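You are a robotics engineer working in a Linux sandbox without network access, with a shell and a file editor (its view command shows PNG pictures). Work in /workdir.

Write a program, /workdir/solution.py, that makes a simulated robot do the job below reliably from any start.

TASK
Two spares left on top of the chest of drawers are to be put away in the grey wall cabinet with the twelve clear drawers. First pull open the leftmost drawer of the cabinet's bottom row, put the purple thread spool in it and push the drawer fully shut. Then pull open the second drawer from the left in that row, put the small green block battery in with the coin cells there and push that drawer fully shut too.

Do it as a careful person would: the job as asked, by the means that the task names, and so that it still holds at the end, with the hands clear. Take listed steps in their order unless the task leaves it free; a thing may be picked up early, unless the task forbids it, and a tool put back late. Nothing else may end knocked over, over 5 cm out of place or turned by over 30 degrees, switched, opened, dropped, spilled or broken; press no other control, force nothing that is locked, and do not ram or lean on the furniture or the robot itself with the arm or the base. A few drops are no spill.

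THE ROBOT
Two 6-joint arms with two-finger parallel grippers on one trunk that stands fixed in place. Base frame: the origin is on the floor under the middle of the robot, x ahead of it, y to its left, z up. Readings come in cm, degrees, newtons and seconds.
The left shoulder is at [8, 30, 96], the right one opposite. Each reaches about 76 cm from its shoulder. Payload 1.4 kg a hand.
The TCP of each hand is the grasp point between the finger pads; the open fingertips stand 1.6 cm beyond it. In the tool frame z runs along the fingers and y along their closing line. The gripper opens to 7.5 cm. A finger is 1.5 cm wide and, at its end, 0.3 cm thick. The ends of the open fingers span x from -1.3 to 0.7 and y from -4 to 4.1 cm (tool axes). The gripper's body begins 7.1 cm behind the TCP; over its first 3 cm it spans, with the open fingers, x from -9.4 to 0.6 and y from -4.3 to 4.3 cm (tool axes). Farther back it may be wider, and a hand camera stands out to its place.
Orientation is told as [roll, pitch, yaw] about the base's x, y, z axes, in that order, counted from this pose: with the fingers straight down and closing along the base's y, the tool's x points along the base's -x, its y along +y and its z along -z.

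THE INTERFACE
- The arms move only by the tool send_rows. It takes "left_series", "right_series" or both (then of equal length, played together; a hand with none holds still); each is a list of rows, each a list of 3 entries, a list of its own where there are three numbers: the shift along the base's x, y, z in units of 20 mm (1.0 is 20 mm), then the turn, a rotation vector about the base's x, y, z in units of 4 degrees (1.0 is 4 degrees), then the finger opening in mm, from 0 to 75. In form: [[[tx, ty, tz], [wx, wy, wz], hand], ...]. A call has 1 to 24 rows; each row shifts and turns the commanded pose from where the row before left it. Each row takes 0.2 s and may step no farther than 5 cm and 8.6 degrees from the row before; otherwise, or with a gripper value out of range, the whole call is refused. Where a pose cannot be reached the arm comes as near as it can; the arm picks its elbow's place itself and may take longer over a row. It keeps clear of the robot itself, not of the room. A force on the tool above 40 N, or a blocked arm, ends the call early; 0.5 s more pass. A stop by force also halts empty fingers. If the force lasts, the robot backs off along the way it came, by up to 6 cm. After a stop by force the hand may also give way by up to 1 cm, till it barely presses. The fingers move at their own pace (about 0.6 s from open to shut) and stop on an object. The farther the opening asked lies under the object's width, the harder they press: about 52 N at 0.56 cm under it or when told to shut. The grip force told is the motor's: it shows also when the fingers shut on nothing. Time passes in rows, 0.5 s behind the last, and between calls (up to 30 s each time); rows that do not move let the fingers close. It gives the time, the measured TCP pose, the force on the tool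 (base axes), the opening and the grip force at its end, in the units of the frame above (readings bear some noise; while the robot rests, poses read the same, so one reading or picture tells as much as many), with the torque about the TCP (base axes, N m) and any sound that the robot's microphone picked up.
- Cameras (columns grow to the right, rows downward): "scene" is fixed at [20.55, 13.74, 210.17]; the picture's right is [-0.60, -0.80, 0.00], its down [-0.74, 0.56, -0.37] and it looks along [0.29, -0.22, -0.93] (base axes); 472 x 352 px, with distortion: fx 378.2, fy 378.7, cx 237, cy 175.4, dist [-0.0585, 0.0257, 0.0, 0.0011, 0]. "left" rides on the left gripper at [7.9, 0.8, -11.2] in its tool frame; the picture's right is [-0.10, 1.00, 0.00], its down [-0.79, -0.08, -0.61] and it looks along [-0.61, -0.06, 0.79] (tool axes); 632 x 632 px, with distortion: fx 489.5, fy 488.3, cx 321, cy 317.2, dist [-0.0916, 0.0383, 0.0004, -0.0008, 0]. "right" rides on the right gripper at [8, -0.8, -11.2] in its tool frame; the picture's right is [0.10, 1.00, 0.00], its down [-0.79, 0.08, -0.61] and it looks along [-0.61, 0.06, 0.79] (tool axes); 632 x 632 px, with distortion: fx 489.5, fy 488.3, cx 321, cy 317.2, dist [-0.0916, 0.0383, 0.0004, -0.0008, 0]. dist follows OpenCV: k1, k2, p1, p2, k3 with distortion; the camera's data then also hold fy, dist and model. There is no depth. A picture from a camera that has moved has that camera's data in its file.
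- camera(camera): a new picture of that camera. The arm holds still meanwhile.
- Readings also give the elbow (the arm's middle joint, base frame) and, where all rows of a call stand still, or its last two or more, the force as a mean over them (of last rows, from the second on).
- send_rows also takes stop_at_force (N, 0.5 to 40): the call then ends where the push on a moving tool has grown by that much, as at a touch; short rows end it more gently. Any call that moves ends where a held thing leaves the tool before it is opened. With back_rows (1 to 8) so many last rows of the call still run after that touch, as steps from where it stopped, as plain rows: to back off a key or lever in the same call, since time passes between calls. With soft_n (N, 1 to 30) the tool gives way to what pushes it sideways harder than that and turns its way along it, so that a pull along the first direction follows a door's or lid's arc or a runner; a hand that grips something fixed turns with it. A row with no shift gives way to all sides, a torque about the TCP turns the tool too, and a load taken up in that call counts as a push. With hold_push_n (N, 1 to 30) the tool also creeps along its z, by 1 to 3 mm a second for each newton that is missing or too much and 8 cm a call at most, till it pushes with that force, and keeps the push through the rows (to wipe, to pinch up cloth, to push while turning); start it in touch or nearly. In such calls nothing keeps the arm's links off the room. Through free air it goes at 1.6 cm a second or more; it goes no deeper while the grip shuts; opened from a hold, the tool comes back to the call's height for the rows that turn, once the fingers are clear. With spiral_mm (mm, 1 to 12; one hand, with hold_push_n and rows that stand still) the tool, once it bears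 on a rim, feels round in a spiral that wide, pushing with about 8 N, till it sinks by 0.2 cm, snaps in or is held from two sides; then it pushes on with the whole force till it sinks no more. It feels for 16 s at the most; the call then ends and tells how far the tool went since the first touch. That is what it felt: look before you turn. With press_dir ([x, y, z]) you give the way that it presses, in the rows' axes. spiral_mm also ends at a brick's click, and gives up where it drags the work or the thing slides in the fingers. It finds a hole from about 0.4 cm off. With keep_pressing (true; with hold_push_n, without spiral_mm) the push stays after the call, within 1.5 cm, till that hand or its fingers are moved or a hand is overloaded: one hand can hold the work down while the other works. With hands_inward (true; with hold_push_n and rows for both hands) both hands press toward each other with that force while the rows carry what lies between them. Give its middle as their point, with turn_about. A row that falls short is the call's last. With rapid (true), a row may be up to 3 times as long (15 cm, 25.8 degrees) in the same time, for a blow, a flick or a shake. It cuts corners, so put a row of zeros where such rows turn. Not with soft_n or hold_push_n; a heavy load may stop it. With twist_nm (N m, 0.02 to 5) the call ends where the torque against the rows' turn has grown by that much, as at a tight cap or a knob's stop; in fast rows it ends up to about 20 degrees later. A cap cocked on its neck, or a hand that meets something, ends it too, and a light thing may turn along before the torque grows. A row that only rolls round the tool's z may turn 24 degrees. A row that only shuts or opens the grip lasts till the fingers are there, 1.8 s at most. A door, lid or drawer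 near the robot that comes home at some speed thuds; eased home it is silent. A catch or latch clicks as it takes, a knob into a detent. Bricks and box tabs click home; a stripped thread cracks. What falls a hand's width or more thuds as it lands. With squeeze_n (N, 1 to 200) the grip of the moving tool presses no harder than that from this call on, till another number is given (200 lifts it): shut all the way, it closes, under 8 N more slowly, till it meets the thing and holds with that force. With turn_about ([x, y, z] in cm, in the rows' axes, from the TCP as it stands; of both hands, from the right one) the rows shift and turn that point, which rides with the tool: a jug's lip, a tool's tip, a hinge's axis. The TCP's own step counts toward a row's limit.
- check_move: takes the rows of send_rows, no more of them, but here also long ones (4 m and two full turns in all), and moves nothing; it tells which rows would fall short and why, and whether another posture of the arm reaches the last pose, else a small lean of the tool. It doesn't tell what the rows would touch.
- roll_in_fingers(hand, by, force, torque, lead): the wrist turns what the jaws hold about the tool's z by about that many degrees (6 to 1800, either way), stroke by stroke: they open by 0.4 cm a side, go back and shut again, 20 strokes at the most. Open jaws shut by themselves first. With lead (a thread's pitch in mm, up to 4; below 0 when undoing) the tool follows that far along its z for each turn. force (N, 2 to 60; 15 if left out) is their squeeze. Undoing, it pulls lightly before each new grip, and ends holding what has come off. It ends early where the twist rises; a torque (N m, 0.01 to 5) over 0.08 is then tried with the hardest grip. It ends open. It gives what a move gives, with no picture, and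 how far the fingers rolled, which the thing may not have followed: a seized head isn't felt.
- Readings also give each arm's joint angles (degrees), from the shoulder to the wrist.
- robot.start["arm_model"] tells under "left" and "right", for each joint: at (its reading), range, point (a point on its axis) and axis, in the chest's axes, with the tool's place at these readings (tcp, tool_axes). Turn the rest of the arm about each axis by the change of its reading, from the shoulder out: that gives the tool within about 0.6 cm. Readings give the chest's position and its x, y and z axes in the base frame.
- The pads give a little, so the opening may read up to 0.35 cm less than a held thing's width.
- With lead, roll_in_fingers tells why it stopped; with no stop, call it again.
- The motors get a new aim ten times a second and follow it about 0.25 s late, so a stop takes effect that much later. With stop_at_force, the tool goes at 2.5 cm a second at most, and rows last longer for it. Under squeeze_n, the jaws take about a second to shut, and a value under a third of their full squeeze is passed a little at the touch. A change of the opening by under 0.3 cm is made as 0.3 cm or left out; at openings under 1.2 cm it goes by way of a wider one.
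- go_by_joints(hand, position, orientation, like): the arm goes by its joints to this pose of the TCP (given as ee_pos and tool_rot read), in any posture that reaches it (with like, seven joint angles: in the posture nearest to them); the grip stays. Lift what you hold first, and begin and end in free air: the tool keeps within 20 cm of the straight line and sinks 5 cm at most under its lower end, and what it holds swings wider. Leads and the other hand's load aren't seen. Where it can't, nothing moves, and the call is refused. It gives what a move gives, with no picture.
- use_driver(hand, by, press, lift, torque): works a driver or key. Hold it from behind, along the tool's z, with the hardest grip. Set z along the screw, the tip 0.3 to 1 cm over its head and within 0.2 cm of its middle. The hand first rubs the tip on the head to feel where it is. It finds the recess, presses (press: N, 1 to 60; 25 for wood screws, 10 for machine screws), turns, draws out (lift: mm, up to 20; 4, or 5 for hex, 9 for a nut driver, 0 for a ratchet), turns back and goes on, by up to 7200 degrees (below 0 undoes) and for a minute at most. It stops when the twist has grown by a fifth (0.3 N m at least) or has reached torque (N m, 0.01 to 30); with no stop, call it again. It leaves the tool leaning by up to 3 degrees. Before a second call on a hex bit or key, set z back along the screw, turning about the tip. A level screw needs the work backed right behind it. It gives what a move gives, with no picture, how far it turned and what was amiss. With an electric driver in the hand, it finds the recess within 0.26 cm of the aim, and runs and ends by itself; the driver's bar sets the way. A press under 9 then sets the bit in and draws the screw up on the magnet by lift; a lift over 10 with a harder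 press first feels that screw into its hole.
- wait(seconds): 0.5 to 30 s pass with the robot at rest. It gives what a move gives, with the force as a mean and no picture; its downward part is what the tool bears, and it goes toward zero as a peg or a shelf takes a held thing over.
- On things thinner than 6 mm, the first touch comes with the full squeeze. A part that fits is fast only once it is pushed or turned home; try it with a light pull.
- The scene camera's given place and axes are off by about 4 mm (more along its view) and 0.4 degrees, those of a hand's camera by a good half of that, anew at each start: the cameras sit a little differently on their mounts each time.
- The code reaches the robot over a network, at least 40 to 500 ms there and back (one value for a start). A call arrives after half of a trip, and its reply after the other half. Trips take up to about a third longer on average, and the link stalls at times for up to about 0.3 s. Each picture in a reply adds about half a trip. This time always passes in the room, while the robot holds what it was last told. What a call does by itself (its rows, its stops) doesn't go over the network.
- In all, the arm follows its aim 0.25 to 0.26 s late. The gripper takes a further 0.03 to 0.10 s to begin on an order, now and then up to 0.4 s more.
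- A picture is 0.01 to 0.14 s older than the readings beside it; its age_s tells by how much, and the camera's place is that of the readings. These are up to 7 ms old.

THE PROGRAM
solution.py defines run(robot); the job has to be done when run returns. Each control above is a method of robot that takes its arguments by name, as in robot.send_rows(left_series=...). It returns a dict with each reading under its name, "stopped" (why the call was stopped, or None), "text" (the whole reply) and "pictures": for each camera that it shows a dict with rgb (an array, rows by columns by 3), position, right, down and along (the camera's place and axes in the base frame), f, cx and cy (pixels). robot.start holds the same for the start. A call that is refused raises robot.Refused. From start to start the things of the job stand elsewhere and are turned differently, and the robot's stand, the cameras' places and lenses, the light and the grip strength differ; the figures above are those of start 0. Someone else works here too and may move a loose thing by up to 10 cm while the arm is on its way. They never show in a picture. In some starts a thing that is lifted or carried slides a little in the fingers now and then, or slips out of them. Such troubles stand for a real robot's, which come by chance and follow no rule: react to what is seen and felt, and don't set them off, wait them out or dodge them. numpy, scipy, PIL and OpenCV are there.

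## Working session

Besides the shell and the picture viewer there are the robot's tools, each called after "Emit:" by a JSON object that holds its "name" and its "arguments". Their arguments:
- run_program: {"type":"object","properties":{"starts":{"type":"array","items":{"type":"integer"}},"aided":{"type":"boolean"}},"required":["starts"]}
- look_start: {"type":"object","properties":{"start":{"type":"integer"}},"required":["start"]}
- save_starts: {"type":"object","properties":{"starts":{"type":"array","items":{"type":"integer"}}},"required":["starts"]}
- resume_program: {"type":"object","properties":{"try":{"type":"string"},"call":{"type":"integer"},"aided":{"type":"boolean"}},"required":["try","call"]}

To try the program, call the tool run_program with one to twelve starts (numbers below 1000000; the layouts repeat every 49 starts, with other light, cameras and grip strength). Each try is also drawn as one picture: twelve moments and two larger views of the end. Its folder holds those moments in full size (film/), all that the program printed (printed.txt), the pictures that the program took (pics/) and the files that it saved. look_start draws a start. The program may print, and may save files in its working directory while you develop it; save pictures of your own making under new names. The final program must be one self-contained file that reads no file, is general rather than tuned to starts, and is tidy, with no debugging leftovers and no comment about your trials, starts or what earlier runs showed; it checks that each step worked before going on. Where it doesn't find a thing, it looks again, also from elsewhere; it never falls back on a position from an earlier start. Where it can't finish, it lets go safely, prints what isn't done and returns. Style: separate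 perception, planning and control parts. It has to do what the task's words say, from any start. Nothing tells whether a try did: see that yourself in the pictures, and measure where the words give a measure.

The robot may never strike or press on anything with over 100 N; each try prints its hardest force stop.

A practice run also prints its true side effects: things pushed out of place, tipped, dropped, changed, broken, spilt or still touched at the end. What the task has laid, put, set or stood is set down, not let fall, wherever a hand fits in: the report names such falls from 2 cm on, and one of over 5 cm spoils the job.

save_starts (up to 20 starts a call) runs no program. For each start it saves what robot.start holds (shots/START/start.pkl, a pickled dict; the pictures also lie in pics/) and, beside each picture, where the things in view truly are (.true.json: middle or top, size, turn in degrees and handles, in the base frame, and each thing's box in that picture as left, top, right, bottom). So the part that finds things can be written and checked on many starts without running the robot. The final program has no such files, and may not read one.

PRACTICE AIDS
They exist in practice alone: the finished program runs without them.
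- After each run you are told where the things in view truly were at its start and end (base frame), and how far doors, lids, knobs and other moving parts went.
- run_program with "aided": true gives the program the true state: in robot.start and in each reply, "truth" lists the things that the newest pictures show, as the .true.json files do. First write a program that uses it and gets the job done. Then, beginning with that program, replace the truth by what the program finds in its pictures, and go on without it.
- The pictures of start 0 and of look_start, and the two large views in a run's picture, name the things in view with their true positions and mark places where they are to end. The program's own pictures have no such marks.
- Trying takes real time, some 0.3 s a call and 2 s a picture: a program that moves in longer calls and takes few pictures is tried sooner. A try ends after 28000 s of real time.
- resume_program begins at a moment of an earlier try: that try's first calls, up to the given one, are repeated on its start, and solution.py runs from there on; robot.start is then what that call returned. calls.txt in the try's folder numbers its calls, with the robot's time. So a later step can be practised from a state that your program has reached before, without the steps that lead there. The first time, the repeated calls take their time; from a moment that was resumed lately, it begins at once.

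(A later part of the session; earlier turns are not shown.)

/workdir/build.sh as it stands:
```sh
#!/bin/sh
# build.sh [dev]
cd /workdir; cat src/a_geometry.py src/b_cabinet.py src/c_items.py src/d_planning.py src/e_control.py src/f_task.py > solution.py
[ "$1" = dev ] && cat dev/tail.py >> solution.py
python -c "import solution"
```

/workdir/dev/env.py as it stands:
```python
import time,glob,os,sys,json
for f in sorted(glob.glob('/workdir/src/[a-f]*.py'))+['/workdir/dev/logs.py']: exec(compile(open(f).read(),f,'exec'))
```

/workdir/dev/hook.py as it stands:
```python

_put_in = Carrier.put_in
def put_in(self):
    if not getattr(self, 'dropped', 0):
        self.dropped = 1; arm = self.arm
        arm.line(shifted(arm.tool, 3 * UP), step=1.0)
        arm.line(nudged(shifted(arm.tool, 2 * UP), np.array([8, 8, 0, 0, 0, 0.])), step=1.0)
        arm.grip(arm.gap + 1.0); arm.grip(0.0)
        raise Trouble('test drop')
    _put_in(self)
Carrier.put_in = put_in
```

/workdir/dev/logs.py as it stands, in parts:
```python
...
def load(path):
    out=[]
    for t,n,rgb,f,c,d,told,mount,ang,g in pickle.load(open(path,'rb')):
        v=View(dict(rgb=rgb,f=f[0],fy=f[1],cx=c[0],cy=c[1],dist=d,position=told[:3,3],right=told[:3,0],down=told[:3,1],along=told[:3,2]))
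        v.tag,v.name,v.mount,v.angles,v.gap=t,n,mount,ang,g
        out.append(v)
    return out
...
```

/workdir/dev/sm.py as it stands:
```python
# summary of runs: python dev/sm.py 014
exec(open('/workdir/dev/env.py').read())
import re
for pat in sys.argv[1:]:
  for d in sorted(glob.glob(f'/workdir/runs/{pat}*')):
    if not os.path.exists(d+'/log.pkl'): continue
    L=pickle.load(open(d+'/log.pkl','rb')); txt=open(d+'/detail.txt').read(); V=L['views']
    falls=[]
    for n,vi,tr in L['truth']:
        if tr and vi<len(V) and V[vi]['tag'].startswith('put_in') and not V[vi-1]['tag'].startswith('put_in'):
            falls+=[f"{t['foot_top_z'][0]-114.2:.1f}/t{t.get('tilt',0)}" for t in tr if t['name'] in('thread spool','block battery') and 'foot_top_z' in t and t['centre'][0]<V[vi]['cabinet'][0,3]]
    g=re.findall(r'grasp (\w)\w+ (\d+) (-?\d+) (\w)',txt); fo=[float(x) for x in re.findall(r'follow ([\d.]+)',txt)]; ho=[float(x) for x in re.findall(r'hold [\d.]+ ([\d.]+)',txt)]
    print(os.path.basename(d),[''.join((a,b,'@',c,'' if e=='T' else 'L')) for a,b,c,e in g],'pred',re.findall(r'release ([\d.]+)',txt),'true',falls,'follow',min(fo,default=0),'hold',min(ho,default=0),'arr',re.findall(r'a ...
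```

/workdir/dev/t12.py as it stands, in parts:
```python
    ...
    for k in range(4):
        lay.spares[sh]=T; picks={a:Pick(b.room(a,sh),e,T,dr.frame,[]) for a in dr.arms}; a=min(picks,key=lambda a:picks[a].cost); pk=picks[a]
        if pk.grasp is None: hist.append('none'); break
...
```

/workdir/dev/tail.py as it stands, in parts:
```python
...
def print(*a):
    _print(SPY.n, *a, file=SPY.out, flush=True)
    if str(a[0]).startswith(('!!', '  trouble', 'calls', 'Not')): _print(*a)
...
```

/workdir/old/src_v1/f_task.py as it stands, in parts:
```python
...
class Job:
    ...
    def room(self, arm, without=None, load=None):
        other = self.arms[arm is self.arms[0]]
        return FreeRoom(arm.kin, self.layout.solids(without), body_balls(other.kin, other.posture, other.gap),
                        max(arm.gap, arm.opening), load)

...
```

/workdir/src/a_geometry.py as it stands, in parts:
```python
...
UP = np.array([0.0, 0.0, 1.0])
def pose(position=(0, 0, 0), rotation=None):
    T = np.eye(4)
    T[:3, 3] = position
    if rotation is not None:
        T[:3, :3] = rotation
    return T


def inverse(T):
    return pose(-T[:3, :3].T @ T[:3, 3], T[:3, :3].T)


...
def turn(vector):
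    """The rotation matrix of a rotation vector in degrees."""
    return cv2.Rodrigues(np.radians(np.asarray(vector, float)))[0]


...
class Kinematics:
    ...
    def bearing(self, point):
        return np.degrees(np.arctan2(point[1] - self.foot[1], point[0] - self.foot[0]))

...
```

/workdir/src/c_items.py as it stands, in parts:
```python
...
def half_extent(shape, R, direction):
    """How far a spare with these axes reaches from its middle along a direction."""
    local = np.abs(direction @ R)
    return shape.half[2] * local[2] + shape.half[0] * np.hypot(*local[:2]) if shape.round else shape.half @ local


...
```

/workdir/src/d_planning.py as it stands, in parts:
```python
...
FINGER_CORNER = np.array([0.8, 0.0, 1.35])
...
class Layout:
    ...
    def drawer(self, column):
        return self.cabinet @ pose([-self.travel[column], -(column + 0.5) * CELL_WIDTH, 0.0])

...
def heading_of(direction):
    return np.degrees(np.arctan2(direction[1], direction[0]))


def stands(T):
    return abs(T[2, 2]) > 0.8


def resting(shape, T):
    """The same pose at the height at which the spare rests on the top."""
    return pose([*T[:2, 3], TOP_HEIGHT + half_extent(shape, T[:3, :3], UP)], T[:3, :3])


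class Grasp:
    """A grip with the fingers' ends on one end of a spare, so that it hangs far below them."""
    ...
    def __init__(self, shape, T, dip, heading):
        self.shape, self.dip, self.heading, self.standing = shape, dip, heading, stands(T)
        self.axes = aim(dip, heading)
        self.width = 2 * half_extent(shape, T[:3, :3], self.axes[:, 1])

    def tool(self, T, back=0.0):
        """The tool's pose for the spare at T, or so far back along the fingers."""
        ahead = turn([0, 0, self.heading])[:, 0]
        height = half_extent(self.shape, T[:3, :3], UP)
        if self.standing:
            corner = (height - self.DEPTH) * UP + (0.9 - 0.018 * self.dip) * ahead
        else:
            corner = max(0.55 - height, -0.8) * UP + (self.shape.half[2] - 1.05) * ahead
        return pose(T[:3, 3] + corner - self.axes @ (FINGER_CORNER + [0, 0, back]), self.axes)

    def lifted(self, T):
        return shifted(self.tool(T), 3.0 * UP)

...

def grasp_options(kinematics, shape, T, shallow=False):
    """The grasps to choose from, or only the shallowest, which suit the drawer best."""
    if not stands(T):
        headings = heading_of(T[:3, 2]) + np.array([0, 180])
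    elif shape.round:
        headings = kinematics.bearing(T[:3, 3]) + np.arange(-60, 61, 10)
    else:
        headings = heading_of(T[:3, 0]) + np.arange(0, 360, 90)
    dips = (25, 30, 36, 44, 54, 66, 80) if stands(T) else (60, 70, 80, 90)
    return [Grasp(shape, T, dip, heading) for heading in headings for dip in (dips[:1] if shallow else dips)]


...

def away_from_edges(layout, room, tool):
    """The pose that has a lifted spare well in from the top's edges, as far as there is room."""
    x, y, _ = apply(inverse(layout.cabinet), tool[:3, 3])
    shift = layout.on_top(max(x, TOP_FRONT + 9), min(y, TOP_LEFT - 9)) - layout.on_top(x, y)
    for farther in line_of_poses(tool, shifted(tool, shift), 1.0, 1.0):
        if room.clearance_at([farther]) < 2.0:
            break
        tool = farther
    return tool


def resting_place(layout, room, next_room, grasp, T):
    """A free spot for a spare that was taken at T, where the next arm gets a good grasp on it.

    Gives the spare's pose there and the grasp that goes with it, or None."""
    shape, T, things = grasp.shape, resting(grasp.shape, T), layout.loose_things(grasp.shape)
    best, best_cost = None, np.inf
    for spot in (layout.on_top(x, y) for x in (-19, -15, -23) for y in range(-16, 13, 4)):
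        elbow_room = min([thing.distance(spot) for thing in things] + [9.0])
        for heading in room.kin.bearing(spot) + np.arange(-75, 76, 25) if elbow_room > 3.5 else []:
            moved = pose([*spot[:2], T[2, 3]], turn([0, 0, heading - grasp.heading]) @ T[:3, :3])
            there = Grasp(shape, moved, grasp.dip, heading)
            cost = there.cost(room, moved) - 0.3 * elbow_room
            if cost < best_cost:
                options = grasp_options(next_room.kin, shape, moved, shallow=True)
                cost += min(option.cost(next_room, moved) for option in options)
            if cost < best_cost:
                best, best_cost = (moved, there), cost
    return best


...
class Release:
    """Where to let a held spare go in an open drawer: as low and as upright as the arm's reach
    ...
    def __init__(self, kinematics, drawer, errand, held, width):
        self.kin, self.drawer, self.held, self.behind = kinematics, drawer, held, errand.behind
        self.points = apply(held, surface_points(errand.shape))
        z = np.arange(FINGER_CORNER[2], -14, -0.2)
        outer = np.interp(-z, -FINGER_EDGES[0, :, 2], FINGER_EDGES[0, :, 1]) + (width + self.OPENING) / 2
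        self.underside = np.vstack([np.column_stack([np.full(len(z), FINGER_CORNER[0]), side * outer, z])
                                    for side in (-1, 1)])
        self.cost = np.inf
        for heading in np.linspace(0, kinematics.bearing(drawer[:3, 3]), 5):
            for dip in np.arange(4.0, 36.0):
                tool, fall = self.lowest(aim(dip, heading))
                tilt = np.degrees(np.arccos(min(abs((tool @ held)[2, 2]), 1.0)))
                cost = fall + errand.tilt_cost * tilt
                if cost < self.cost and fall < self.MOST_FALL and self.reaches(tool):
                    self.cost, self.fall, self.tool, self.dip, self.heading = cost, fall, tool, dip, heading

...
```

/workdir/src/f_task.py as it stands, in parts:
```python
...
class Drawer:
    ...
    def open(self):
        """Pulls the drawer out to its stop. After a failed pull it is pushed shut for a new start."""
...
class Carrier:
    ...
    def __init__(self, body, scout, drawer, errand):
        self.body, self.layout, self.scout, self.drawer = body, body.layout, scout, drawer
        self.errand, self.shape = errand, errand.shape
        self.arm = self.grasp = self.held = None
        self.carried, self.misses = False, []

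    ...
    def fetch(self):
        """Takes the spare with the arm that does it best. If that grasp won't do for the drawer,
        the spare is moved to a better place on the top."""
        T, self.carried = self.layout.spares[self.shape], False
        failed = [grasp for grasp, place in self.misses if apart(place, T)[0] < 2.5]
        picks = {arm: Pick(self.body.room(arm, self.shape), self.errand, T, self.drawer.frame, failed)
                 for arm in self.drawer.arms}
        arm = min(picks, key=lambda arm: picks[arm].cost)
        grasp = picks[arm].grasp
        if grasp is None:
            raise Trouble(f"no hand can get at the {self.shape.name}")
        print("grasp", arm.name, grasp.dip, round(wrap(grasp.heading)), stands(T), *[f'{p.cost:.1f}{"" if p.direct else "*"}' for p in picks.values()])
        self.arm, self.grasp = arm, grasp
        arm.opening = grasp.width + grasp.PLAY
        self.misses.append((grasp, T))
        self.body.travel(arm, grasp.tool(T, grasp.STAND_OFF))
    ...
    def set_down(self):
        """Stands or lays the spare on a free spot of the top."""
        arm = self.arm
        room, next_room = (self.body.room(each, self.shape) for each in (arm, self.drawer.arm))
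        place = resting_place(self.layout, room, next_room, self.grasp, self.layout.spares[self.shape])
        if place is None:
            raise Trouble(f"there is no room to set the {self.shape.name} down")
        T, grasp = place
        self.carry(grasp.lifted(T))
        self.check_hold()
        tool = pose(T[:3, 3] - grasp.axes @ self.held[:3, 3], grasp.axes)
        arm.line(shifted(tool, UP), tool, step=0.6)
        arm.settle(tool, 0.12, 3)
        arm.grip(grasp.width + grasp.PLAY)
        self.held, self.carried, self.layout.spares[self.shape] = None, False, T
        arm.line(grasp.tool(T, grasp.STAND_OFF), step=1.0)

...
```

```bash
cd /workdir; python - <<'E'
p='src/d_planning.py'; s=open(p).read()
a=s.index('    def tool(self, T, back=0.0):'); b=s.index('    def lifted(')
s=s[:a]+'''    def tool(self, T, back=0.0):
        """The tool's pose for the spare at T, or so far back along the fingers."""
        ahead = turn([0, 0, self.heading])[:, 0]
        height = half_extent(self.shape, T[:3, :3], UP)
        up = height - self.DEPTH if stands(T) else max(0.55 - height, -0.8)
        along = self.shape.half[2] - 1.05 if abs(ahead @ T[:3, 2]) > 0.7 else 0.9 - 0.018 * self.dip
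        return pose(T[:3, 3] + up * UP + along * ahead - self.axes @ (FINGER_CORNER + [0, 0, back]), self.axes)

'''+s[b:]
s=s.replace("self.shape, self.dip, self.heading, self.standing = shape, dip, heading, stands(T)","self.shape, self.dip, self.heading = shape, dip, heading")
a=s.index('def grasp_options'); b=s.index('def away_from_edges')
s=s[:a]+'''def grasp_options(kinematics, shape, T, for_drawer=False):
    """The grasps to choose from, or only those that suit the drawer best."""
    if not stands(T):
        headings = heading_of(T[:3, 2]) + np.arange(0, 360, 180 if for_drawer else 90)
        dips = (60,) if for_drawer else (44, 52, 60, 70, 80, 90)
    else:
        sides = np.arange(-60, 61, 10) if shape.round else np.arange(0, 360, 90)
        headings = sides + (kinematics.bearing(T[:3, 3]) if shape.round else heading_of(T[:3, 0]))
        dips = (25,) if for_drawer else (25, 30, 36, 44, 54, 66, 80)
    return [Grasp(shape, T, dip, heading) for heading in headings for dip in dips]


class Pick:
    """The best grasp of one arm, and whether the spare goes straight to its drawer or by way of
    a better place on the top. Grasps like those that have failed cost more."""

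    def __init__(self, room, errand, T, drawer, failed, detour_cost):
        T = resting(errand.shape, T)
        self.cost, self.grasp, self.direct = np.inf, None, False
        release_costs = {}
        for grasp in grasp_options(room.kin, errand.shape, T):
            cost = grasp.cost(room, T) + 0.7 * sum(map(grasp.resembles, failed))
            if cost >= self.cost:
                continue
            kind = grasp.dip, round(grasp.width)
            if kind not in release_costs:
                held = inverse(grasp.tool(T)) @ T
                release_costs[kind] = Release(room.kin, drawer, errand, held, grasp.width).cost
            later = min(release_costs[kind], detour_cost)
            if cost + later < self.cost:
                self.cost, self.grasp, self.direct = cost + later, grasp, later < detour_cost


'''+s[b:]
s=s.replace("moved, shallow=True)","moved, for_drawer=True)")
s=s.replace("cost = fall + errand.tilt_cost * tilt\n","cost = fall + errand.tilt_cost * min(tilt, 30)\n")
open(p,'w').write(s)
p='src/f_task.py'; s=open(p).read()
s=s.replace('''        picks = {arm: Pick(self.body.room(arm, self.shape), self.errand, T, self.drawer.frame, failed)
                 for arm in self.drawer.arms}
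''','''        picks = {arm: Pick(self.body.room(arm, self.shape), self.errand, T, self.drawer.frame, failed,
                           detour_cost=8 + 4 * self.detours) for arm in self.drawer.arms}
''')
s=s.replace("self.carried, self.misses = False, []","self.carried, self.misses, self.detours = False, [], 0")
s=s.replace("        T, grasp = place\n","        T, grasp = place\n        self.detours += 1\n")
open(p,'w').write(s)
E
sed -i 's/dr.frame,\[\])/dr.frame,[],8+4*k)/' dev/t12.py
(python dev/t12.py 1 70 L > /tmp/a.txt & python dev/t12.py 3 70 L > /tmp/b.txt; wait); cat /tmp/a.txt /tmp/b.txt | cut -c1-260
```

```text
18 block  [72.3, 11.6] [ -9. -11.] 171 ['none']
26 block  [72.3, 1.6] [-10.  -0.] 49 ['none']
16 block  [72.3, 6.5] [-11. -12.] 132 ['none']
7 thread [72.3, 1.6] [-9. -7.] 135 ['none']
17 block  [72.3, 1.6] [-10. -15.] 55 ['none']
27 block  [72.3, 11.6] [-15. -15.] 145 ['none']
37 thread [72.3, 1.6] [-13. -14.] 30 ['none']
16 block  [72.3, 6.5] [-9. -1.] 151 ['none']
[(('block ', 'none', 0), 6), (('block ', 'ok', 1), 13), (('block ', 'ok', 2), 14), (('thread', 'none', 0), 2), (('thread', 'ok', 1), 10), (('thread', 'ok', 2), 21)] 1.3
23 thread [72.3, 1.6] [-9. -7.] 117 ['none']
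26 thread [72.3, 1.6] [ -8. -11.] 97 ['none']
30 block  [72.3, 1.6] [-17. -16.] 12 ['none']
4 thread [67.3, -3.4] [-11.  -8.] 120 ['none']
6 thread [72.3, 1.6] [-10.   3.] 174 ['none']
5 block  [72.3, 6.5] [-10.  -3.] 49 ['none']
20 thread [72.3, 1.6] [-10. -15.] 119 ['none']
[(('block ', 'none', 0), 2), (('block ', 'ok', 1), 20), (('block ', 'ok', 2), 13), (('thread', 'none', 0), 5), (('thread', 'ok', 1), 8), (('thread', 'ok', 2), 18)] 0.8
```

```bash
cd /workdir; sed -i 's/shifted(arm.tool, 3 \* UP)/shifted(arm.tool, 1.5 * UP)/' dev/hook.py; ./build.sh dev; cat dev/hook.py >> solution.py; rm -rf old/src_v5; cp -r src old/src_v5
```

```text
(no output)
```

Emit:
{"name": "run_program", "arguments": {"starts": [32,34,36,37], "aided": true}}

```text
start 32: the program ran to its end; ended at 377 s after 204 calls; force stops 0; side effects: none; picture: runs/020_start32/film.png
truly, at the start (base frame, cm): bottom left parts cabinet drawer middle [72.3, 1.6, 117.0], slid to 0.0 (shut 0.0, open 12.5); thread spool middle [37.2, 8.6, 88.1], turned 109.0 degrees; bottom second parts cabinet drawer middle [72.3, -8.1, 117.0], slid to 0.0 (shut 0.0, open 12.5); block battery middle [47.6, -0.1, 88.4], turned -102.0 degrees; steel parts dish middle [50.5, -40.0, 88.1], turned -90.0 degrees; used battery box middle [42.5, -19.0, 90.0], turned -84.0 degrees; flux remover bottle middle [60.8, 12.0, 97.2], turned -70.0 degrees; flux remover bottle trigger middle [59.8, 14.9, 104.0], turned to -0.0 degrees (shut 0.0, open 20.0); measuring jug middle [63.0, 57.0, 82.2], turned 30.0 degrees; top chest drawer middle [51.4, -13.0, 69.1], slid to 0.0 (shut 0.0, open 34.3); water bottle middle [65.8, -5.0, 96.6], turned -90.0 degrees
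truly, at the end (base frame, cm): bottom left parts cabinet drawer middle [72.3, 1.6, 117.0], slid to -0.0 (shut 0.0, open 12.5); thread spool middle [71.3, 1.1, 115.6], turned 86.0 degrees; bottom left parts cabinet drawer inside top [72.5, 1.6, 114.2], turned -90.0 degrees; bottom second parts cabinet drawer middle [72.3, -8.1, 117.0], slid to 0.0 (shut 0.0, open 12.5); block battery middle [76.9, -10.1, 115.3], turned 68.0 degrees; used battery box middle [42.5, -19.0, 90.0], turned -84.0 degrees; steel parts dish middle [50.5, -40.0, 88.1], turned -90.0 degrees; flux remover bottle trigger middle [59.8, 14.9, 104.0], turned to -0.0 degrees (shut 0.0, open 20.0); flux remover bottle middle [60.8, 12.0, 97.2], turned -70.0 degrees
truly, parts that move: bottom left parts cabinet drawer slides from 0 (shut) to 125 (open) mm: 0 at the start, 0 to 124.8 on the way, -0 at the end; bottom second parts cabinet drawer slides from 0 (shut) to 125 (open) mm: 0 at the start, 0 to 124.8 on the way, 0 at the end; flux remover bottle trigger turns from 0 (shut) to 20 (open) degrees: -0 at the start, -0 to -0 on the way, -0 at the end; top chest drawer slides from 0 (shut) to 343 (open) mm: 0 at the start, 0 to 0 on the way, 0 at the end; bottom right parts cabinet drawer slides from 0 (shut) to 125 (open) mm: 0 at the start, 0 to 0 on the way, 0 at the end; middle left parts cabinet drawer slides from 0 (shut) to 125 (open) mm: 0 at the start, 0 to 0 on the way, 0 at the end; middle second parts cabinet drawer slides from 0 (shut) to 125 (open) mm: 0 at the start, 0 to 0 on the way, 0 at the end; bottom third parts cabinet drawer slides from 0 (shut) to 125 (open) mm: 0 at the start, 0 to 0 on the way, 0 at the end
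  trouble: test drop
!! arrived 0
  trouble: test drop
!! arrived 0
calls 204 robot time 376.9 cpu 25.7

start 34: the program ran to its end; ended at 351 s after 183 calls; force stops 0; side effects: none; picture: runs/020_start34/film.png
truly, at the start (base frame, cm): bottom left parts cabinet drawer middle [72.3, 1.6, 117.0], slid to 0.0 (shut 0.0, open 12.5); thread spool middle [44.9, 5.8, 88.1], turned 105.0 degrees; bottom second parts cabinet drawer middle [72.3, -8.1, 117.0], slid to 0.0 (shut 0.0, open 12.5); block battery middle [40.3, -4.3, 88.4], turned -143.0 degrees; used battery box middle [47.3, -19.0, 90.0], turned -84.0 degrees; steel parts dish middle [55.3, -40.0, 88.1], turned -90.0 degrees; flux remover bottle middle [60.8, 12.0, 97.2], turned -70.0 degrees; flux remover bottle trigger middle [59.8, 14.9, 104.0], turned to -0.0 degrees (shut 0.0, open 20.0); top chest drawer middle [51.4, -13.0, 69.1], slid to 0.0 (shut 0.0, open 34.3); measuring jug middle [63.0, 57.0, 82.2], turned 30.0 degrees; water bottle middle [65.8, -5.0, 96.6], turned -90.0 degrees
truly, at the end (base frame, cm): bottom left parts cabinet drawer middle [72.3, 1.6, 117.0], slid to -0.0 (shut 0.0, open 12.5); thread spool middle [71.1, 2.6, 115.6], turned -92.0 degrees; bottom left parts cabinet drawer inside top [72.5, 1.6, 114.2], turned -90.0 degrees; bottom second parts cabinet drawer middle [72.3, -8.1, 117.0], slid to 0.0 (shut 0.0, open 12.5); block battery middle [76.1, -7.8, 115.8], turned 179.0 degrees; used battery box middle [47.4, -19.0, 90.0], turned -85.0 degrees; flux remover bottle trigger middle [59.8, 14.9, 104.0], turned to -0.0 degrees (shut 0.0, open 20.0); steel parts dish middle [55.3, -40.0, 88.1], turned -90.0 degrees; flux remover bottle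 middle [60.8, 12.0, 97.2], turned -70.0 degrees
truly, parts that move: bottom left parts cabinet drawer slides from 0 (shut) to 125 (open) mm: 0 at the start, 0 to 124.8 on the way, -0 at the end; bottom second parts cabinet drawer slides from 0 (shut) to 125 (open) mm: 0 at the start, 0 to 124.8 on the way, 0 at the end; flux remover bottle trigger turns from 0 (shut) to 20 (open) degrees: -0 at the start, -0 to -0 on the way, -0 at the end; top chest drawer slides from 0 (shut) to 343 (open) mm: 0 at the start, 0 to 0 on the way, 0 at the end; middle left parts cabinet drawer slides from 0 (shut) to 125 (open) mm: 0 at the start, 0 to 0 on the way, 0 at the end; middle second parts cabinet drawer slides from 0 (shut) to 125 (open) mm: 0 at the start, 0 to 0 on the way, 0 at the end; bottom third parts cabinet drawer slides from 0 (shut) to 125 (open) mm: 0 at the start, 0 to 0 on the way, 0 at the end; middle third parts cabinet drawer slides from 0 (shut) to 125 (open) mm: 0 at the start, 0 to 0 on the way, 0 at the end
  trouble: test drop
!! arrived 0
  trouble: test drop
!! arrived 0
calls 183 robot time 350.9 cpu 23.9

start 36: the program ran to its end; ended at 294 s after 177 calls; force stops 0; side effects: none; picture: runs/020_start36/film.png
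truly, at the start (base frame, cm): bottom left parts cabinet drawer middle [72.3, 1.6, 117.0], slid to 0.0 (shut 0.0, open 12.5); thread spool middle [37.8, 18.2, 88.1], turned 171.0 degrees; bottom second parts cabinet drawer middle [72.3, -8.1, 117.0], slid to 0.0 (shut 0.0, open 12.5); block battery middle [42.4, -4.5, 88.4], turned 162.0 degrees; used battery box middle [45.8, -20.6, 90.0], turned -84.0 degrees; steel parts dish middle [53.8, -41.6, 88.1], turned -90.0 degrees; flux remover bottle middle [60.8, 12.0, 97.2], turned -70.0 degrees; flux remover bottle trigger middle [59.8, 14.9, 104.0], turned to -0.0 degrees (shut 0.0, open 20.0); top chest drawer middle [51.4, -13.0, 69.1], slid to 0.0 (shut 0.0, open 34.3); measuring jug middle [63.0, 57.0, 82.2], turned 30.0 degrees; water bottle middle [65.8, -5.0, 96.6], turned -90.0 degrees
truly, at the end (base frame, cm): bottom left parts cabinet drawer middle [72.3, 1.6, 117.0], slid to -0.0 (shut 0.0, open 12.5); thread spool middle [70.0, 1.8, 116.3], turned -41.0 degrees; bottom left parts cabinet drawer inside top [72.5, 1.6, 114.2], turned -90.0 degrees; bottom second parts cabinet drawer middle [72.3, -8.1, 117.0], slid to 0.0 (shut 0.0, open 12.5); block battery middle [77.0, -9.7, 115.3], turned 85.0 degrees; used battery box middle [45.8, -20.6, 90.0], turned -84.0 degrees; steel parts dish middle [53.8, -41.6, 88.1], turned -90.0 degrees; flux remover bottle trigger middle [59.8, 14.9, 104.0], turned to -0.0 degrees (shut 0.0, open 20.0); flux remover bottle middle [60.8, 12.0, 97.2], turned -70.0 degrees
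truly, parts that move: bottom left parts cabinet drawer slides from 0 (shut) to 125 (open) mm: 0 at the start, 0 to 124.8 on the way, -0 at the end; bottom second parts cabinet drawer slides from 0 (shut) to 125 (open) mm: 0 at the start, 0 to 124.8 on the way, 0 at the end; flux remover bottle trigger turns from 0 (shut) to 20 (open) degrees: -0 at the start, -0 to -0 on the way, -0 at the end; top chest drawer slides from 0 (shut) to 343 (open) mm: 0 at the start, 0 to 0 on the way, 0 at the end; bottom right parts cabinet drawer slides from 0 (shut) to 125 (open) mm: 0 at the start, 0 to 0 on the way, 0 at the end; middle left parts cabinet drawer slides from 0 (shut) to 125 (open) mm: 0 at the start, 0 to 0 on the way, 0 at the end; bottom third parts cabinet drawer slides from 0 (shut) to 125 (open) mm: 0 at the start, 0 to 0 on the way, 0 at the end; middle second parts cabinet drawer slides from 0 (shut) to 125 (open) mm: 0 at the start, 0 to 0 on the way, 0 at the end
  trouble: test drop
!! arrived 0
  trouble: test drop
!! arrived 0
calls 177 robot time 293.9 cpu 20.8

start 37: the program ran to its end; ended at 339 s after 222 calls; force stops 0; side effects: none; picture: runs/020_start37/film.png
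truly, at the start (base frame, cm): bottom left parts cabinet drawer middle [72.3, 1.6, 117.0], slid to 0.0 (shut 0.0, open 12.5); thread spool middle [51.0, 6.6, 88.1], turned 61.0 degrees; bottom second parts cabinet drawer middle [72.3, -8.1, 117.0], slid to 0.0 (shut 0.0, open 12.5); block battery middle [37.1, -6.2, 88.4], turned -93.0 degrees; used battery box middle [48.7, -19.0, 90.0], turned -84.0 degrees; steel parts dish middle [56.7, -40.0, 88.1], turned -90.0 degrees; flux remover bottle middle [60.8, 12.0, 97.2], turned -70.0 degrees; flux remover bottle trigger middle [59.8, 14.9, 104.0], turned to -0.0 degrees (shut 0.0, open 20.0); top chest drawer middle [51.4, -13.0, 69.1], slid to 0.0 (shut 0.0, open 34.3); measuring jug middle [63.0, 57.0, 82.2], turned 30.0 degrees; water bottle middle [65.8, -5.0, 96.6], turned -90.0 degrees
truly, at the end (base frame, cm): bottom left parts cabinet drawer middle [72.3, 1.6, 117.0], slid to -0.0 (shut 0.0, open 12.5); thread spool middle [69.8, 3.1, 115.6], turned -69.0 degrees; bottom left parts cabinet drawer inside top [72.5, 1.6, 114.2], turned -90.0 degrees; bottom second parts cabinet drawer middle [72.3, -8.1, 117.0], slid to -0.0 (shut 0.0, open 12.5); block battery middle [74.4, -10.3, 115.5], turned -170.0 degrees; used battery box middle [48.7, -19.0, 90.0], turned -84.0 degrees; flux remover bottle trigger middle [59.8, 14.9, 104.0], turned to -0.0 degrees (shut 0.0, open 20.0); steel parts dish middle [56.7, -40.0, 88.1], turned -90.0 degrees; flux remover bottle middle [60.8, 12.0, 97.2], turned -70.0 degrees
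truly, parts that move: bottom left parts cabinet drawer slides from 0 (shut) to 125 (open) mm: 0 at the start, 0 to 124.8 on the way, -0 at the end; bottom second parts cabinet drawer slides from 0 (shut) to 125 (open) mm: 0 at the start, 0 to 124.8 on the way, -0 at the end; flux remover bottle trigger turns from 0 (shut) to 20 (open) degrees: -0 at the start, -0 to -0 on the way, -0 at the end; top chest drawer slides from 0 (shut) to 343 (open) mm: 0 at the start, 0 to 0 on the way, 0 at the end; middle left parts cabinet drawer slides from 0 (shut) to 125 (open) mm: 0 at the start, 0 to 0 on the way, 0 at the end; middle second parts cabinet drawer slides from 0 (shut) to 125 (open) mm: 0 at the start, 0 to 0 on the way, 0 at the end; bottom third parts cabinet drawer slides from 0 (shut) to 125 (open) mm: 0 at the start, 0 to 0 on the way, 0 at the end; middle third parts cabinet drawer slides from 0 (shut) to 125 (open) mm: 0 at the start, 0 to 0 on the way, 0 at the end
  trouble: test drop
!! arrived 0
  trouble: test drop
!! arrived 0
calls 222 robot time 338.9 cpu 26.5
```

```bash
cd /workdir; python dev/sm.py 020 | cut -c1-330; python - <<'E'
import pickle
L=pickle.load(open('/workdir/runs/020_start34/log.pkl','rb')); last=None
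for n,vi,tr in L['truth']:
    for t in tr or []:
        if t['name']=='used battery box':
            s=(t['centre'],t.get('yaw',t.get('turn')))
            if s!=last: print(n,L['views'][vi]['tag'][:30],s)
            last=s
E
grep -n "grasp\|test drop" runs/020_start34/detail.txt
```

```text
020_start32 ['l25@-34', 'l70@-45L', 'r25@-23', 'r60@-25L'] pred ['4.29', '3.44'] true ['4.0/t146', '-28.2/t0', '3.3/t135'] follow 0.7 hold 0.55 arr ['0', '459', '0', '294'] shut ['0.14 T', '-0.01 T'] F 16
020_start34 ['l25@-31', 'l60@-43L', 'r25@39', 'r70@-40L'] pred ['4.25', '3.04'] true ['3.9/t136', '-28.2/t0', '2.7/t146'] follow 0.78 hold 0.51 arr ['0', '519', '0', '238'] shut ['0.28 T', '0.02 T'] F 18
020_start36 ['l25@-20', 'l80@-48L', 'r25@-10', 'r80@-26L'] pred ['4.47', '2.49'] true ['4.4/t164', '-28.2/t0', '2.1/t153'] follow 0.77 hold 0.6 arr ['0', '766', '0', '259'] shut ['0.29 T', '-0.01 T'] F 13
020_start37 ['l25@-27', 'l25@-25', 'r25@1', 'r44@14L', 'r60@85L'] pred ['3.91', '3.21'] true ['3.6/t6', '-28.2/t0', '3.3/t45'] follow 0.68 hold 0.15 arr ['0', '645', '0', '370'] shut ['0.09 T', '0.09 T'] F 15
4 lookout<find_bearings<survey<< ([47.3, -19.0, 90.0], -84.0)
159 check_hold<fetch<stow<carried_ ([47.4, -19.0, 90.0], -85.0)
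1:44 grasp left 25 -31 True 4.7 5.4
7:59   trouble: test drop
9:65 grasp left 60 -43 False 7.5 8.0*
21:121 grasp right 25 39 True 2.9 4.6
27:137   trouble: test drop
29:143 grasp right 70 -40 False 6.8 8.1*
```

```bash
cd /workdir; ./build.sh dev
```

```text
(no output)
```

Emit:
{"name": "run_program", "arguments": {"starts": [490,491,492,493,494,495,496,497,498,499,500,501], "aided": true}}

```text
start 490: the program ran to its end; ended at 278 s after 141 calls; force stops 0; side effects: none; picture: runs/021_start490/film.png
truly, at the start (base frame, cm): bottom left parts cabinet drawer middle [72.3, 1.6, 117.0], slid to 0.0 (shut 0.0, open 12.5); thread spool middle [47.6, 16.8, 88.1], turned -54.0 degrees; bottom second parts cabinet drawer middle [72.3, -8.1, 117.0], slid to 0.0 (shut 0.0, open 12.5); block battery middle [37.7, -6.1, 88.4], turned 68.0 degrees; used battery box middle [45.8, -22.5, 90.0], turned -84.0 degrees; steel parts dish middle [53.8, -43.5, 88.1], turned -90.0 degrees; flux remover bottle middle [60.8, 12.0, 97.2], turned -70.0 degrees; flux remover bottle trigger middle [59.8, 14.9, 104.0], turned to -0.0 degrees (shut 0.0, open 20.0); top chest drawer middle [51.4, -13.0, 69.1], slid to 0.0 (shut 0.0, open 34.3); measuring jug middle [63.0, 57.0, 82.2], turned 30.0 degrees; water bottle middle [65.8, -5.0, 96.6], turned -90.0 degrees
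truly, at the end (base frame, cm): bottom left parts cabinet drawer middle [72.3, 1.6, 117.0], slid to -0.0 (shut 0.0, open 12.5); thread spool middle [70.8, 4.3, 115.6], turned 90.0 degrees; bottom second parts cabinet drawer middle [72.3, -8.1, 117.0], slid to 0.0 (shut 0.0, open 12.5); block battery middle [68.8, -8.8, 116.0], turned 109.0 degrees; used battery box middle [45.8, -22.5, 90.0], turned -84.0 degrees; steel parts dish middle [53.8, -43.5, 88.1], turned -90.0 degrees; flux remover bottle trigger middle [59.8, 14.9, 104.0], turned to -0.0 degrees (shut 0.0, open 20.0); flux remover bottle middle [60.8, 12.0, 97.2], turned -70.0 degrees
truly, parts that move: bottom left parts cabinet drawer slides from 0 (shut) to 125 (open) mm: 0 at the start, 0 to 124.8 on the way, -0 at the end; bottom second parts cabinet drawer slides from 0 (shut) to 125 (open) mm: 0 at the start, 0 to 124.8 on the way, 0 at the end; flux remover bottle trigger turns from 0 (shut) to 20 (open) degrees: -0 at the start, -0 to -0 on the way, -0 at the end; top chest drawer slides from 0 (shut) to 343 (open) mm: 0 at the start, 0 to 0 on the way, 0 at the end; middle left parts cabinet drawer slides from 0 (shut) to 125 (open) mm: 0 at the start, 0 to 0 on the way, 0 at the end; bottom third parts cabinet drawer slides from 0 (shut) to 125 (open) mm: 0 at the start, 0 to 0 on the way, 0 at the end; middle second parts cabinet drawer slides from 0 (shut) to 125 (open) mm: 0 at the start, 0 to 0 on the way, 0 at the end; middle third parts cabinet drawer slides from 0 (shut) to 125 (open) mm: 0 at the start, 0 to 0 on the way, 0 at the end
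calls 141 robot time 278.4 cpu 95.6

start 491: the simulator could not run this start; take another

start 492: the program ran to its end; ended at 266 s after 142 calls; force stops 0; side effects: none; picture: runs/021_start492/film.png
truly, at the start (base frame, cm): bottom left parts cabinet drawer middle [72.3, -3.4, 117.0], slid to 0.0 (shut 0.0, open 12.5); thread spool middle [44.8, 1.3, 88.1], turned 179.0 degrees; bottom second parts cabinet drawer middle [72.3, -13.1, 117.0], slid to 0.0 (shut 0.0, open 12.5); block battery middle [39.7, -9.3, 88.4], turned 178.0 degrees; used battery box middle [45.8, -21.7, 90.0], turned -84.0 degrees; steel parts dish middle [53.8, -42.7, 88.1], turned -90.0 degrees; top chest drawer middle [51.4, -18.0, 69.1], slid to 0.0 (shut 0.0, open 34.3); measuring jug middle [63.0, 52.0, 82.2], turned 30.0 degrees; flux remover bottle trigger middle [59.8, 9.9, 104.0], turned to -0.0 degrees (shut 0.0, open 20.0); flux remover bottle middle [60.8, 7.0, 97.2], turned -70.0 degrees; water bottle middle [65.8, -10.0, 96.6], turned -90.0 degrees; lid middle [65.8, -10.0, 107.0], turned -90.0 degrees
truly, at the end (base frame, cm): bottom left parts cabinet drawer middle [72.3, -3.4, 117.0], slid to 0.03 (shut 0.0, open 12.5); thread spool middle [71.8, -3.1, 115.6], turned 102.0 degrees; bottom left parts cabinet drawer inside top [72.4, -3.4, 114.2], turned -90.0 degrees; bottom second parts cabinet drawer middle [72.3, -13.1, 117.0], slid to 0.0 (shut 0.0, open 12.5); block battery middle [76.9, -12.6, 115.3], turned -81.0 degrees; used battery box middle [45.8, -21.7, 90.0], turned -84.0 degrees; steel parts dish middle [53.8, -42.7, 88.1], turned -90.0 degrees; flux remover bottle trigger middle [59.8, 9.9, 104.0], turned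 to -0.0 degrees (shut 0.0, open 20.0); flux remover bottle middle [60.8, 7.0, 97.2], turned -70.0 degrees
truly, parts that move: bottom left parts cabinet drawer slides from 0 (shut) to 125 (open) mm: 0 at the start, 0 to 124.8 on the way, 0.3 at the end; bottom second parts cabinet drawer slides from 0 (shut) to 125 (open) mm: 0 at the start, 0 to 124.8 on the way, 0 at the end; top chest drawer slides from 0 (shut) to 343 (open) mm: 0 at the start, 0 to 0 on the way, 0 at the end; flux remover bottle trigger turns from 0 (shut) to 20 (open) degrees: -0 at the start, -0 to -0 on the way, -0 at the end; middle left parts cabinet drawer slides from 0 (shut) to 125 (open) mm: 0 at the start, 0 to 0 on the way, 0 at the end; middle second parts cabinet drawer slides from 0 (shut) to 125 (open) mm: 0 at the start, 0 to 0 on the way, 0 at the end; bottom third parts cabinet drawer slides from 0 (shut) to 125 (open) mm: 0 at the start, 0 to 0 on the way, 0 at the end; middle third parts cabinet drawer slides from 0 (shut) to 125 (open) mm: 0 at the start, 0 to 0 on the way, 0 at the end
calls 142 robot time 266.1 cpu 95.4

start 493: the simulator could not run this start; take another

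start 494: the program ran to its end; ended at 322 s after 137 calls; force stops 0; side effects: none; picture: runs/021_start494/film.png
truly, at the start (base frame, cm): bottom left parts cabinet drawer middle [67.3, -3.4, 117.0], slid to 0.0 (shut 0.0, open 12.5); thread spool middle [37.1, 15.6, 88.1], turned -40.0 degrees; bottom second parts cabinet drawer middle [67.3, -13.1, 117.0], slid to 0.0 (shut 0.0, open 12.5); block battery middle [35.4, -9.8, 88.4], turned 6.0 degrees; bottom second parts cabinet drawer inside top [67.4, -13.1, 114.2], turned -90.0 degrees; used battery box middle [40.8, -26.2, 90.0], turned -84.0 degrees; steel parts dish middle [48.8, -47.2, 88.1], turned -90.0 degrees; top chest drawer middle [46.4, -18.0, 69.1], slid to 0.0 (shut 0.0, open 34.3); water bottle middle [60.8, -10.0, 96.6], turned -90.0 degrees; measuring jug middle [58.0, 52.0, 82.2], turned 30.0 degrees; flux remover bottle trigger middle [54.8, 9.9, 104.0], turned to -0.0 degrees (shut 0.0, open 20.0); flux remover bottle middle [55.8, 7.0, 97.2], turned -70.0 degrees; lid middle [60.8, -10.0, 107.0], turned -90.0 degrees; sensor cover middle [67.5, -32.6, 114.3], turned 0.0 degrees; sensor cover middle [67.5, -22.9, 114.3], turned 0.0 degrees; bottom right parts cabinet drawer middle [67.3, -32.5, 117.0], slid to 0.0 (shut 0.0, open 12.5)
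truly, at the end (base frame, cm): bottom left parts cabinet drawer middle [67.3, -3.4, 117.0], slid to -0.0 (shut 0.0, open 12.5); thread spool middle [66.8, -3.6, 115.6], turned -76.0 degrees; bottom left parts cabinet drawer inside top [67.5, -3.4, 114.2], turned -90.0 degrees; bottom second parts cabinet drawer middle [67.3, -13.1, 117.0], slid to -0.0 (shut 0.0, open 12.5); block battery middle [66.9, -13.1, 117.1], turned 6.0 degrees; bottom second parts cabinet drawer inside top [67.5, -13.1, 114.2], turned -90.0 degrees; used battery box middle [40.8, -26.2, 90.0], turned -84.0 degrees; steel parts dish middle [48.8, -47.2, 88.1], turned -90.0 degrees; flux remover bottle trigger middle [54.8, 9.9, 104.0], turned to -0.0 degrees (shut 0.0, open 20.0); ultrasonic bath lid middle [14.8, 56.0, 85.1], turned to -0.0 degrees (shut 0.0, open 105.0); lid middle [60.8, -10.0, 107.0], turned -90.0 degrees; sensor cover middle [67.5, -32.6, 114.3], turned 0.0 degrees; bottom right parts cabinet drawer middle [67.3, -32.5, 117.0], slid to 0.0 (shut 0.0, open 12.5); ultrasonic bath middle [13.0, 56.0, 79.8], turned -90.0 degrees; flux remover bottle middle [55.8, 7.0, 97.2], turned -70.0 degrees; sensor cover middle [67.5, -22.9, 114.3], turned 0.0 degrees
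truly, parts that move: bottom left parts cabinet drawer slides from 0 (shut) to 125 (open) mm: 0 at the start, 0 to 124.8 on the way, -0 at the end; bottom second parts cabinet drawer slides from 0 (shut) to 125 (open) mm: 0 at the start, 0 to 124.8 on the way, -0 at the end; top chest drawer slides from 0 (shut) to 343 (open) mm: 0 at the start, 0 to 0 on the way, 0 at the end; flux remover bottle trigger turns from 0 (shut) to 20 (open) degrees: -0 at the start, -0 to -0 on the way, -0 at the end; bottom right parts cabinet drawer slides from 0 (shut) to 125 (open) mm: 0 at the start, 0 to 0 on the way, 0 at the end; bottom third parts cabinet drawer slides from 0 (shut) to 125 (open) mm: 0 at the start, 0 to 0 on the way, 0 at the end; middle right parts cabinet drawer slides from 0 (shut) to 125 (open) mm: 0 at the start, 0 to 0 on the way, 0 at the end; middle third parts cabinet drawer slides from 0 (shut) to 125 (open) mm: 0 at the start, 0 to 0 on the way, 0 at the end
calls 137 robot time 321.7 cpu 94.3

start 495: the simulator could not run this start; take another

start 496: the simulator could not run this start; take another

start 497: the program ran to its end; ended at 295 s after 136 calls; force stops 0; side effects: none; picture: runs/021_start497/film.png
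truly, at the start (base frame, cm): bottom left parts cabinet drawer middle [72.3, 1.6, 117.0], slid to 0.0 (shut 0.0, open 12.5); thread spool middle [45.4, 15.6, 88.1], turned 29.0 degrees; bottom second parts cabinet drawer middle [72.3, -8.1, 117.0], slid to 0.0 (shut 0.0, open 12.5); block battery middle [47.6, -1.2, 88.4], turned -2.0 degrees; steel parts dish middle [48.8, -39.9, 88.1], turned -94.0 degrees; used battery box middle [40.7, -19.0, 90.0], turned -84.0 degrees; flux remover bottle middle [60.8, 12.0, 97.2], turned -70.0 degrees; flux remover bottle trigger middle [59.8, 14.9, 104.0], turned to -0.0 degrees (shut 0.0, open 20.0); measuring jug middle [63.0, 57.0, 82.2], turned 30.0 degrees; top chest drawer middle [51.4, -13.0, 69.1], slid to 0.0 (shut 0.0, open 34.3); water bottle middle [65.8, -5.0, 96.6], turned -90.0 degrees
truly, at the end (base frame, cm): bottom left parts cabinet drawer middle [72.3, 1.6, 117.0], slid to -0.0 (shut 0.0, open 12.5); thread spool middle [73.3, 2.4, 115.6], turned -118.0 degrees; bottom second parts cabinet drawer middle [72.3, -8.1, 117.0], slid to 0.0 (shut 0.0, open 12.5); block battery middle [69.0, -8.5, 116.0], turned -81.0 degrees; used battery box middle [40.7, -19.0, 90.0], turned -84.0 degrees; steel parts dish middle [48.8, -39.9, 88.1], turned -94.0 degrees; flux remover bottle trigger middle [59.8, 14.9, 104.0], turned to -0.0 degrees (shut 0.0, open 20.0); flux remover bottle middle [60.8, 12.0, 97.2], turned -70.0 degrees
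truly, parts that move: bottom left parts cabinet drawer slides from 0 (shut) to 125 (open) mm: 0 at the start, 0 to 124.8 on the way, -0 at the end; bottom second parts cabinet drawer slides from 0 (shut) to 125 (open) mm: 0 at the start, 0 to 124.8 on the way, 0 at the end; flux remover bottle trigger turns from 0 (shut) to 20 (open) degrees: -0 at the start, -0 to -0 on the way, -0 at the end; top chest drawer slides from 0 (shut) to 343 (open) mm: 0 at the start, 0 to 0 on the way, 0 at the end; bottom right parts cabinet drawer slides from 0 (shut) to 125 (open) mm: 0 at the start, 0 to 0 on the way, 0 at the end; bottom third parts cabinet drawer slides from 0 (shut) to 125 (open) mm: 0 at the start, 0 to 0 on the way, 0 at the end; middle left parts cabinet drawer slides from 0 (shut) to 125 (open) mm: 0 at the start, 0 to 0 on the way, 0 at the end; middle third parts cabinet drawer slides from 0 (shut) to 125 (open) mm: 0 at the start, 0 to 0 on the way, 0 at the end
calls 136 robot time 295.4 cpu 94.6

start 498: the program ran to its end; ended at 272 s after 141 calls; force stops 0; side effects: none; picture: runs/021_start498/film.png
truly, at the start (base frame, cm): bottom left parts cabinet drawer middle [72.3, 11.6, 117.0], slid to 0.0 (shut 0.0, open 12.5); thread spool middle [52.7, 27.3, 88.1], turned -151.0 degrees; bottom second parts cabinet drawer middle [72.3, 1.9, 117.0], slid to 0.0 (shut 0.0, open 12.5); block battery middle [38.9, 8.7, 88.4], turned 141.0 degrees; steel parts dish middle [53.8, -33.6, 88.1], turned -90.0 degrees; used battery box middle [45.8, -12.6, 90.0], turned -84.0 degrees; flux remover bottle middle [60.8, 22.0, 97.2], turned -70.0 degrees; flux remover bottle trigger middle [59.8, 24.9, 104.0], turned to -0.0 degrees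 (shut 0.0, open 20.0); top chest drawer middle [51.4, -3.0, 69.1], slid to 0.0 (shut 0.0, open 34.3); water bottle middle [65.8, 5.0, 96.6], turned -90.0 degrees; lid middle [65.8, 5.0, 107.0], turned -90.0 degrees; bottom right parts cabinet drawer middle [72.3, -17.5, 117.0], slid to 0.0 (shut 0.0, open 12.5)
truly, at the end (base frame, cm): bottom left parts cabinet drawer middle [72.3, 11.6, 117.0], slid to -0.0 (shut 0.0, open 12.5); thread spool middle [70.0, 9.7, 115.6], turned -87.0 degrees; bottom second parts cabinet drawer middle [72.3, 1.9, 117.0], slid to 0.0 (shut 0.0, open 12.5); block battery middle [68.3, 1.9, 115.7], turned -5.0 degrees; bottom second parts cabinet drawer inside top [72.4, 1.9, 114.2], turned -90.0 degrees; used battery box middle [45.8, -12.6, 90.0], turned -84.0 degrees; steel parts dish middle [53.8, -33.6, 88.1], turned -90.0 degrees; flux remover bottle trigger middle [59.8, 24.9, 104.0], turned to -0.0 degrees (shut 0.0, open 20.0); flux remover bottle middle [60.8, 22.0, 97.2], turned -70.0 degrees
truly, parts that move: bottom left parts cabinet drawer slides from 0 (shut) to 125 (open) mm: 0 at the start, 0 to 124.8 on the way, -0 at the end; bottom second parts cabinet drawer slides from 0 (shut) to 125 (open) mm: 0 at the start, 0 to 124.8 on the way, 0 at the end; flux remover bottle trigger turns from 0 (shut) to 20 (open) degrees: -0 at the start, -0 to -0 on the way, -0 at the end; top chest drawer slides from 0 (shut) to 343 (open) mm: 0 at the start, 0 to 0 on the way, 0 at the end; bottom right parts cabinet drawer slides from 0 (shut) to 125 (open) mm: 0 at the start, 0 to 0 on the way, 0 at the end; bottom third parts cabinet drawer slides from 0 (shut) to 125 (open) mm: 0 at the start, 0 to 0 on the way, 0 at the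 end; middle right parts cabinet drawer slides from 0 (shut) to 125 (open) mm: 0 at the start, 0 to 0 on the way, 0 at the end; middle left parts cabinet drawer slides from 0 (shut) to 125 (open) mm: 0 at the start, 0 to 0 on the way, 0 at the end
calls 141 robot time 272.2 cpu 91.7

start 499: the simulator could not run this start; take another

start 500: the simulator could not run this start; take another

start 501: the program ran to its end; ended at 256 s after 137 calls; force stops 0; side effects: none; picture: runs/021_start501/film.png
truly, at the start (base frame, cm): bottom left parts cabinet drawer middle [72.3, 11.6, 117.0], slid to 0.0 (shut 0.0, open 12.5); thread spool middle [50.0, 8.9, 88.1], turned 11.0 degrees; bottom second parts cabinet drawer middle [72.3, 1.9, 117.0], slid to 0.0 (shut 0.0, open 12.5); block battery middle [39.6, 3.7, 88.4], turned 105.0 degrees; steel parts dish middle [50.2, -30.4, 88.1], turned -81.0 degrees; used battery box middle [42.1, -9.0, 90.0], turned -84.0 degrees; flux remover bottle middle [60.8, 22.0, 97.2], turned -70.0 degrees; flux remover bottle trigger middle [59.8, 24.9, 104.0], turned to -0.0 degrees (shut 0.0, open 20.0); top chest drawer middle [51.4, -3.0, 69.1], slid to 0.0 (shut 0.0, open 34.3); water bottle middle [65.8, 5.0, 96.6], turned -90.0 degrees; lid middle [65.8, 5.0, 107.0], turned -90.0 degrees; measuring jug middle [63.0, 67.0, 82.2], turned 30.0 degrees
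truly, at the end (base frame, cm): bottom left parts cabinet drawer middle [72.3, 11.6, 117.0], slid to -0.0 (shut 0.0, open 12.5); thread spool middle [74.3, 12.4, 115.6], turned -92.0 degrees; bottom second parts cabinet drawer middle [72.3, 1.9, 117.0], slid to 0.0 (shut 0.0, open 12.5); block battery middle [70.7, 2.1, 115.9], turned -9.0 degrees; bottom second parts cabinet drawer inside top [72.4, 1.9, 114.2], turned -90.0 degrees; steel parts dish middle [50.2, -30.4, 88.1], turned -81.0 degrees; flux remover bottle trigger middle [59.8, 24.9, 104.0], turned to -0.0 degrees (shut 0.0, open 20.0); used battery box middle [42.1, -9.0, 90.0], turned -84.0 degrees; flux remover bottle middle [60.8, 22.0, 97.2], turned -70.0 degrees
truly, parts that move: bottom left parts cabinet drawer slides from 0 (shut) to 125 (open) mm: 0 at the start, 0 to 124.8 on the way, -0 at the end; bottom second parts cabinet drawer slides from 0 (shut) to 125 (open) mm: 0 at the start, 0 to 124.8 on the way, 0 at the end; flux remover bottle trigger turns from 0 (shut) to 20 (open) degrees: -0 at the start, -0 to -0 on the way, -0 at the end; top chest drawer slides from 0 (shut) to 343 (open) mm: 0 at the start, 0 to 0 on the way, 0 at the end; bottom right parts cabinet drawer slides from 0 (shut) to 125 (open) mm: 0 at the start, 0 to 0 on the way, 0 at the end; bottom third parts cabinet drawer slides from 0 (shut) to 125 (open) mm: 0 at the start, 0 to 0 on the way, 0 at the end; middle right parts cabinet drawer slides from 0 (shut) to 125 (open) mm: 0 at the start, 0 to 0 on the way, 0 at the end; middle left parts cabinet drawer slides from 0 (shut) to 125 (open) mm: 0 at the start, 0 to 0 on the way, 0 at the end
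calls 137 robot time 256.2 cpu 100.3
```

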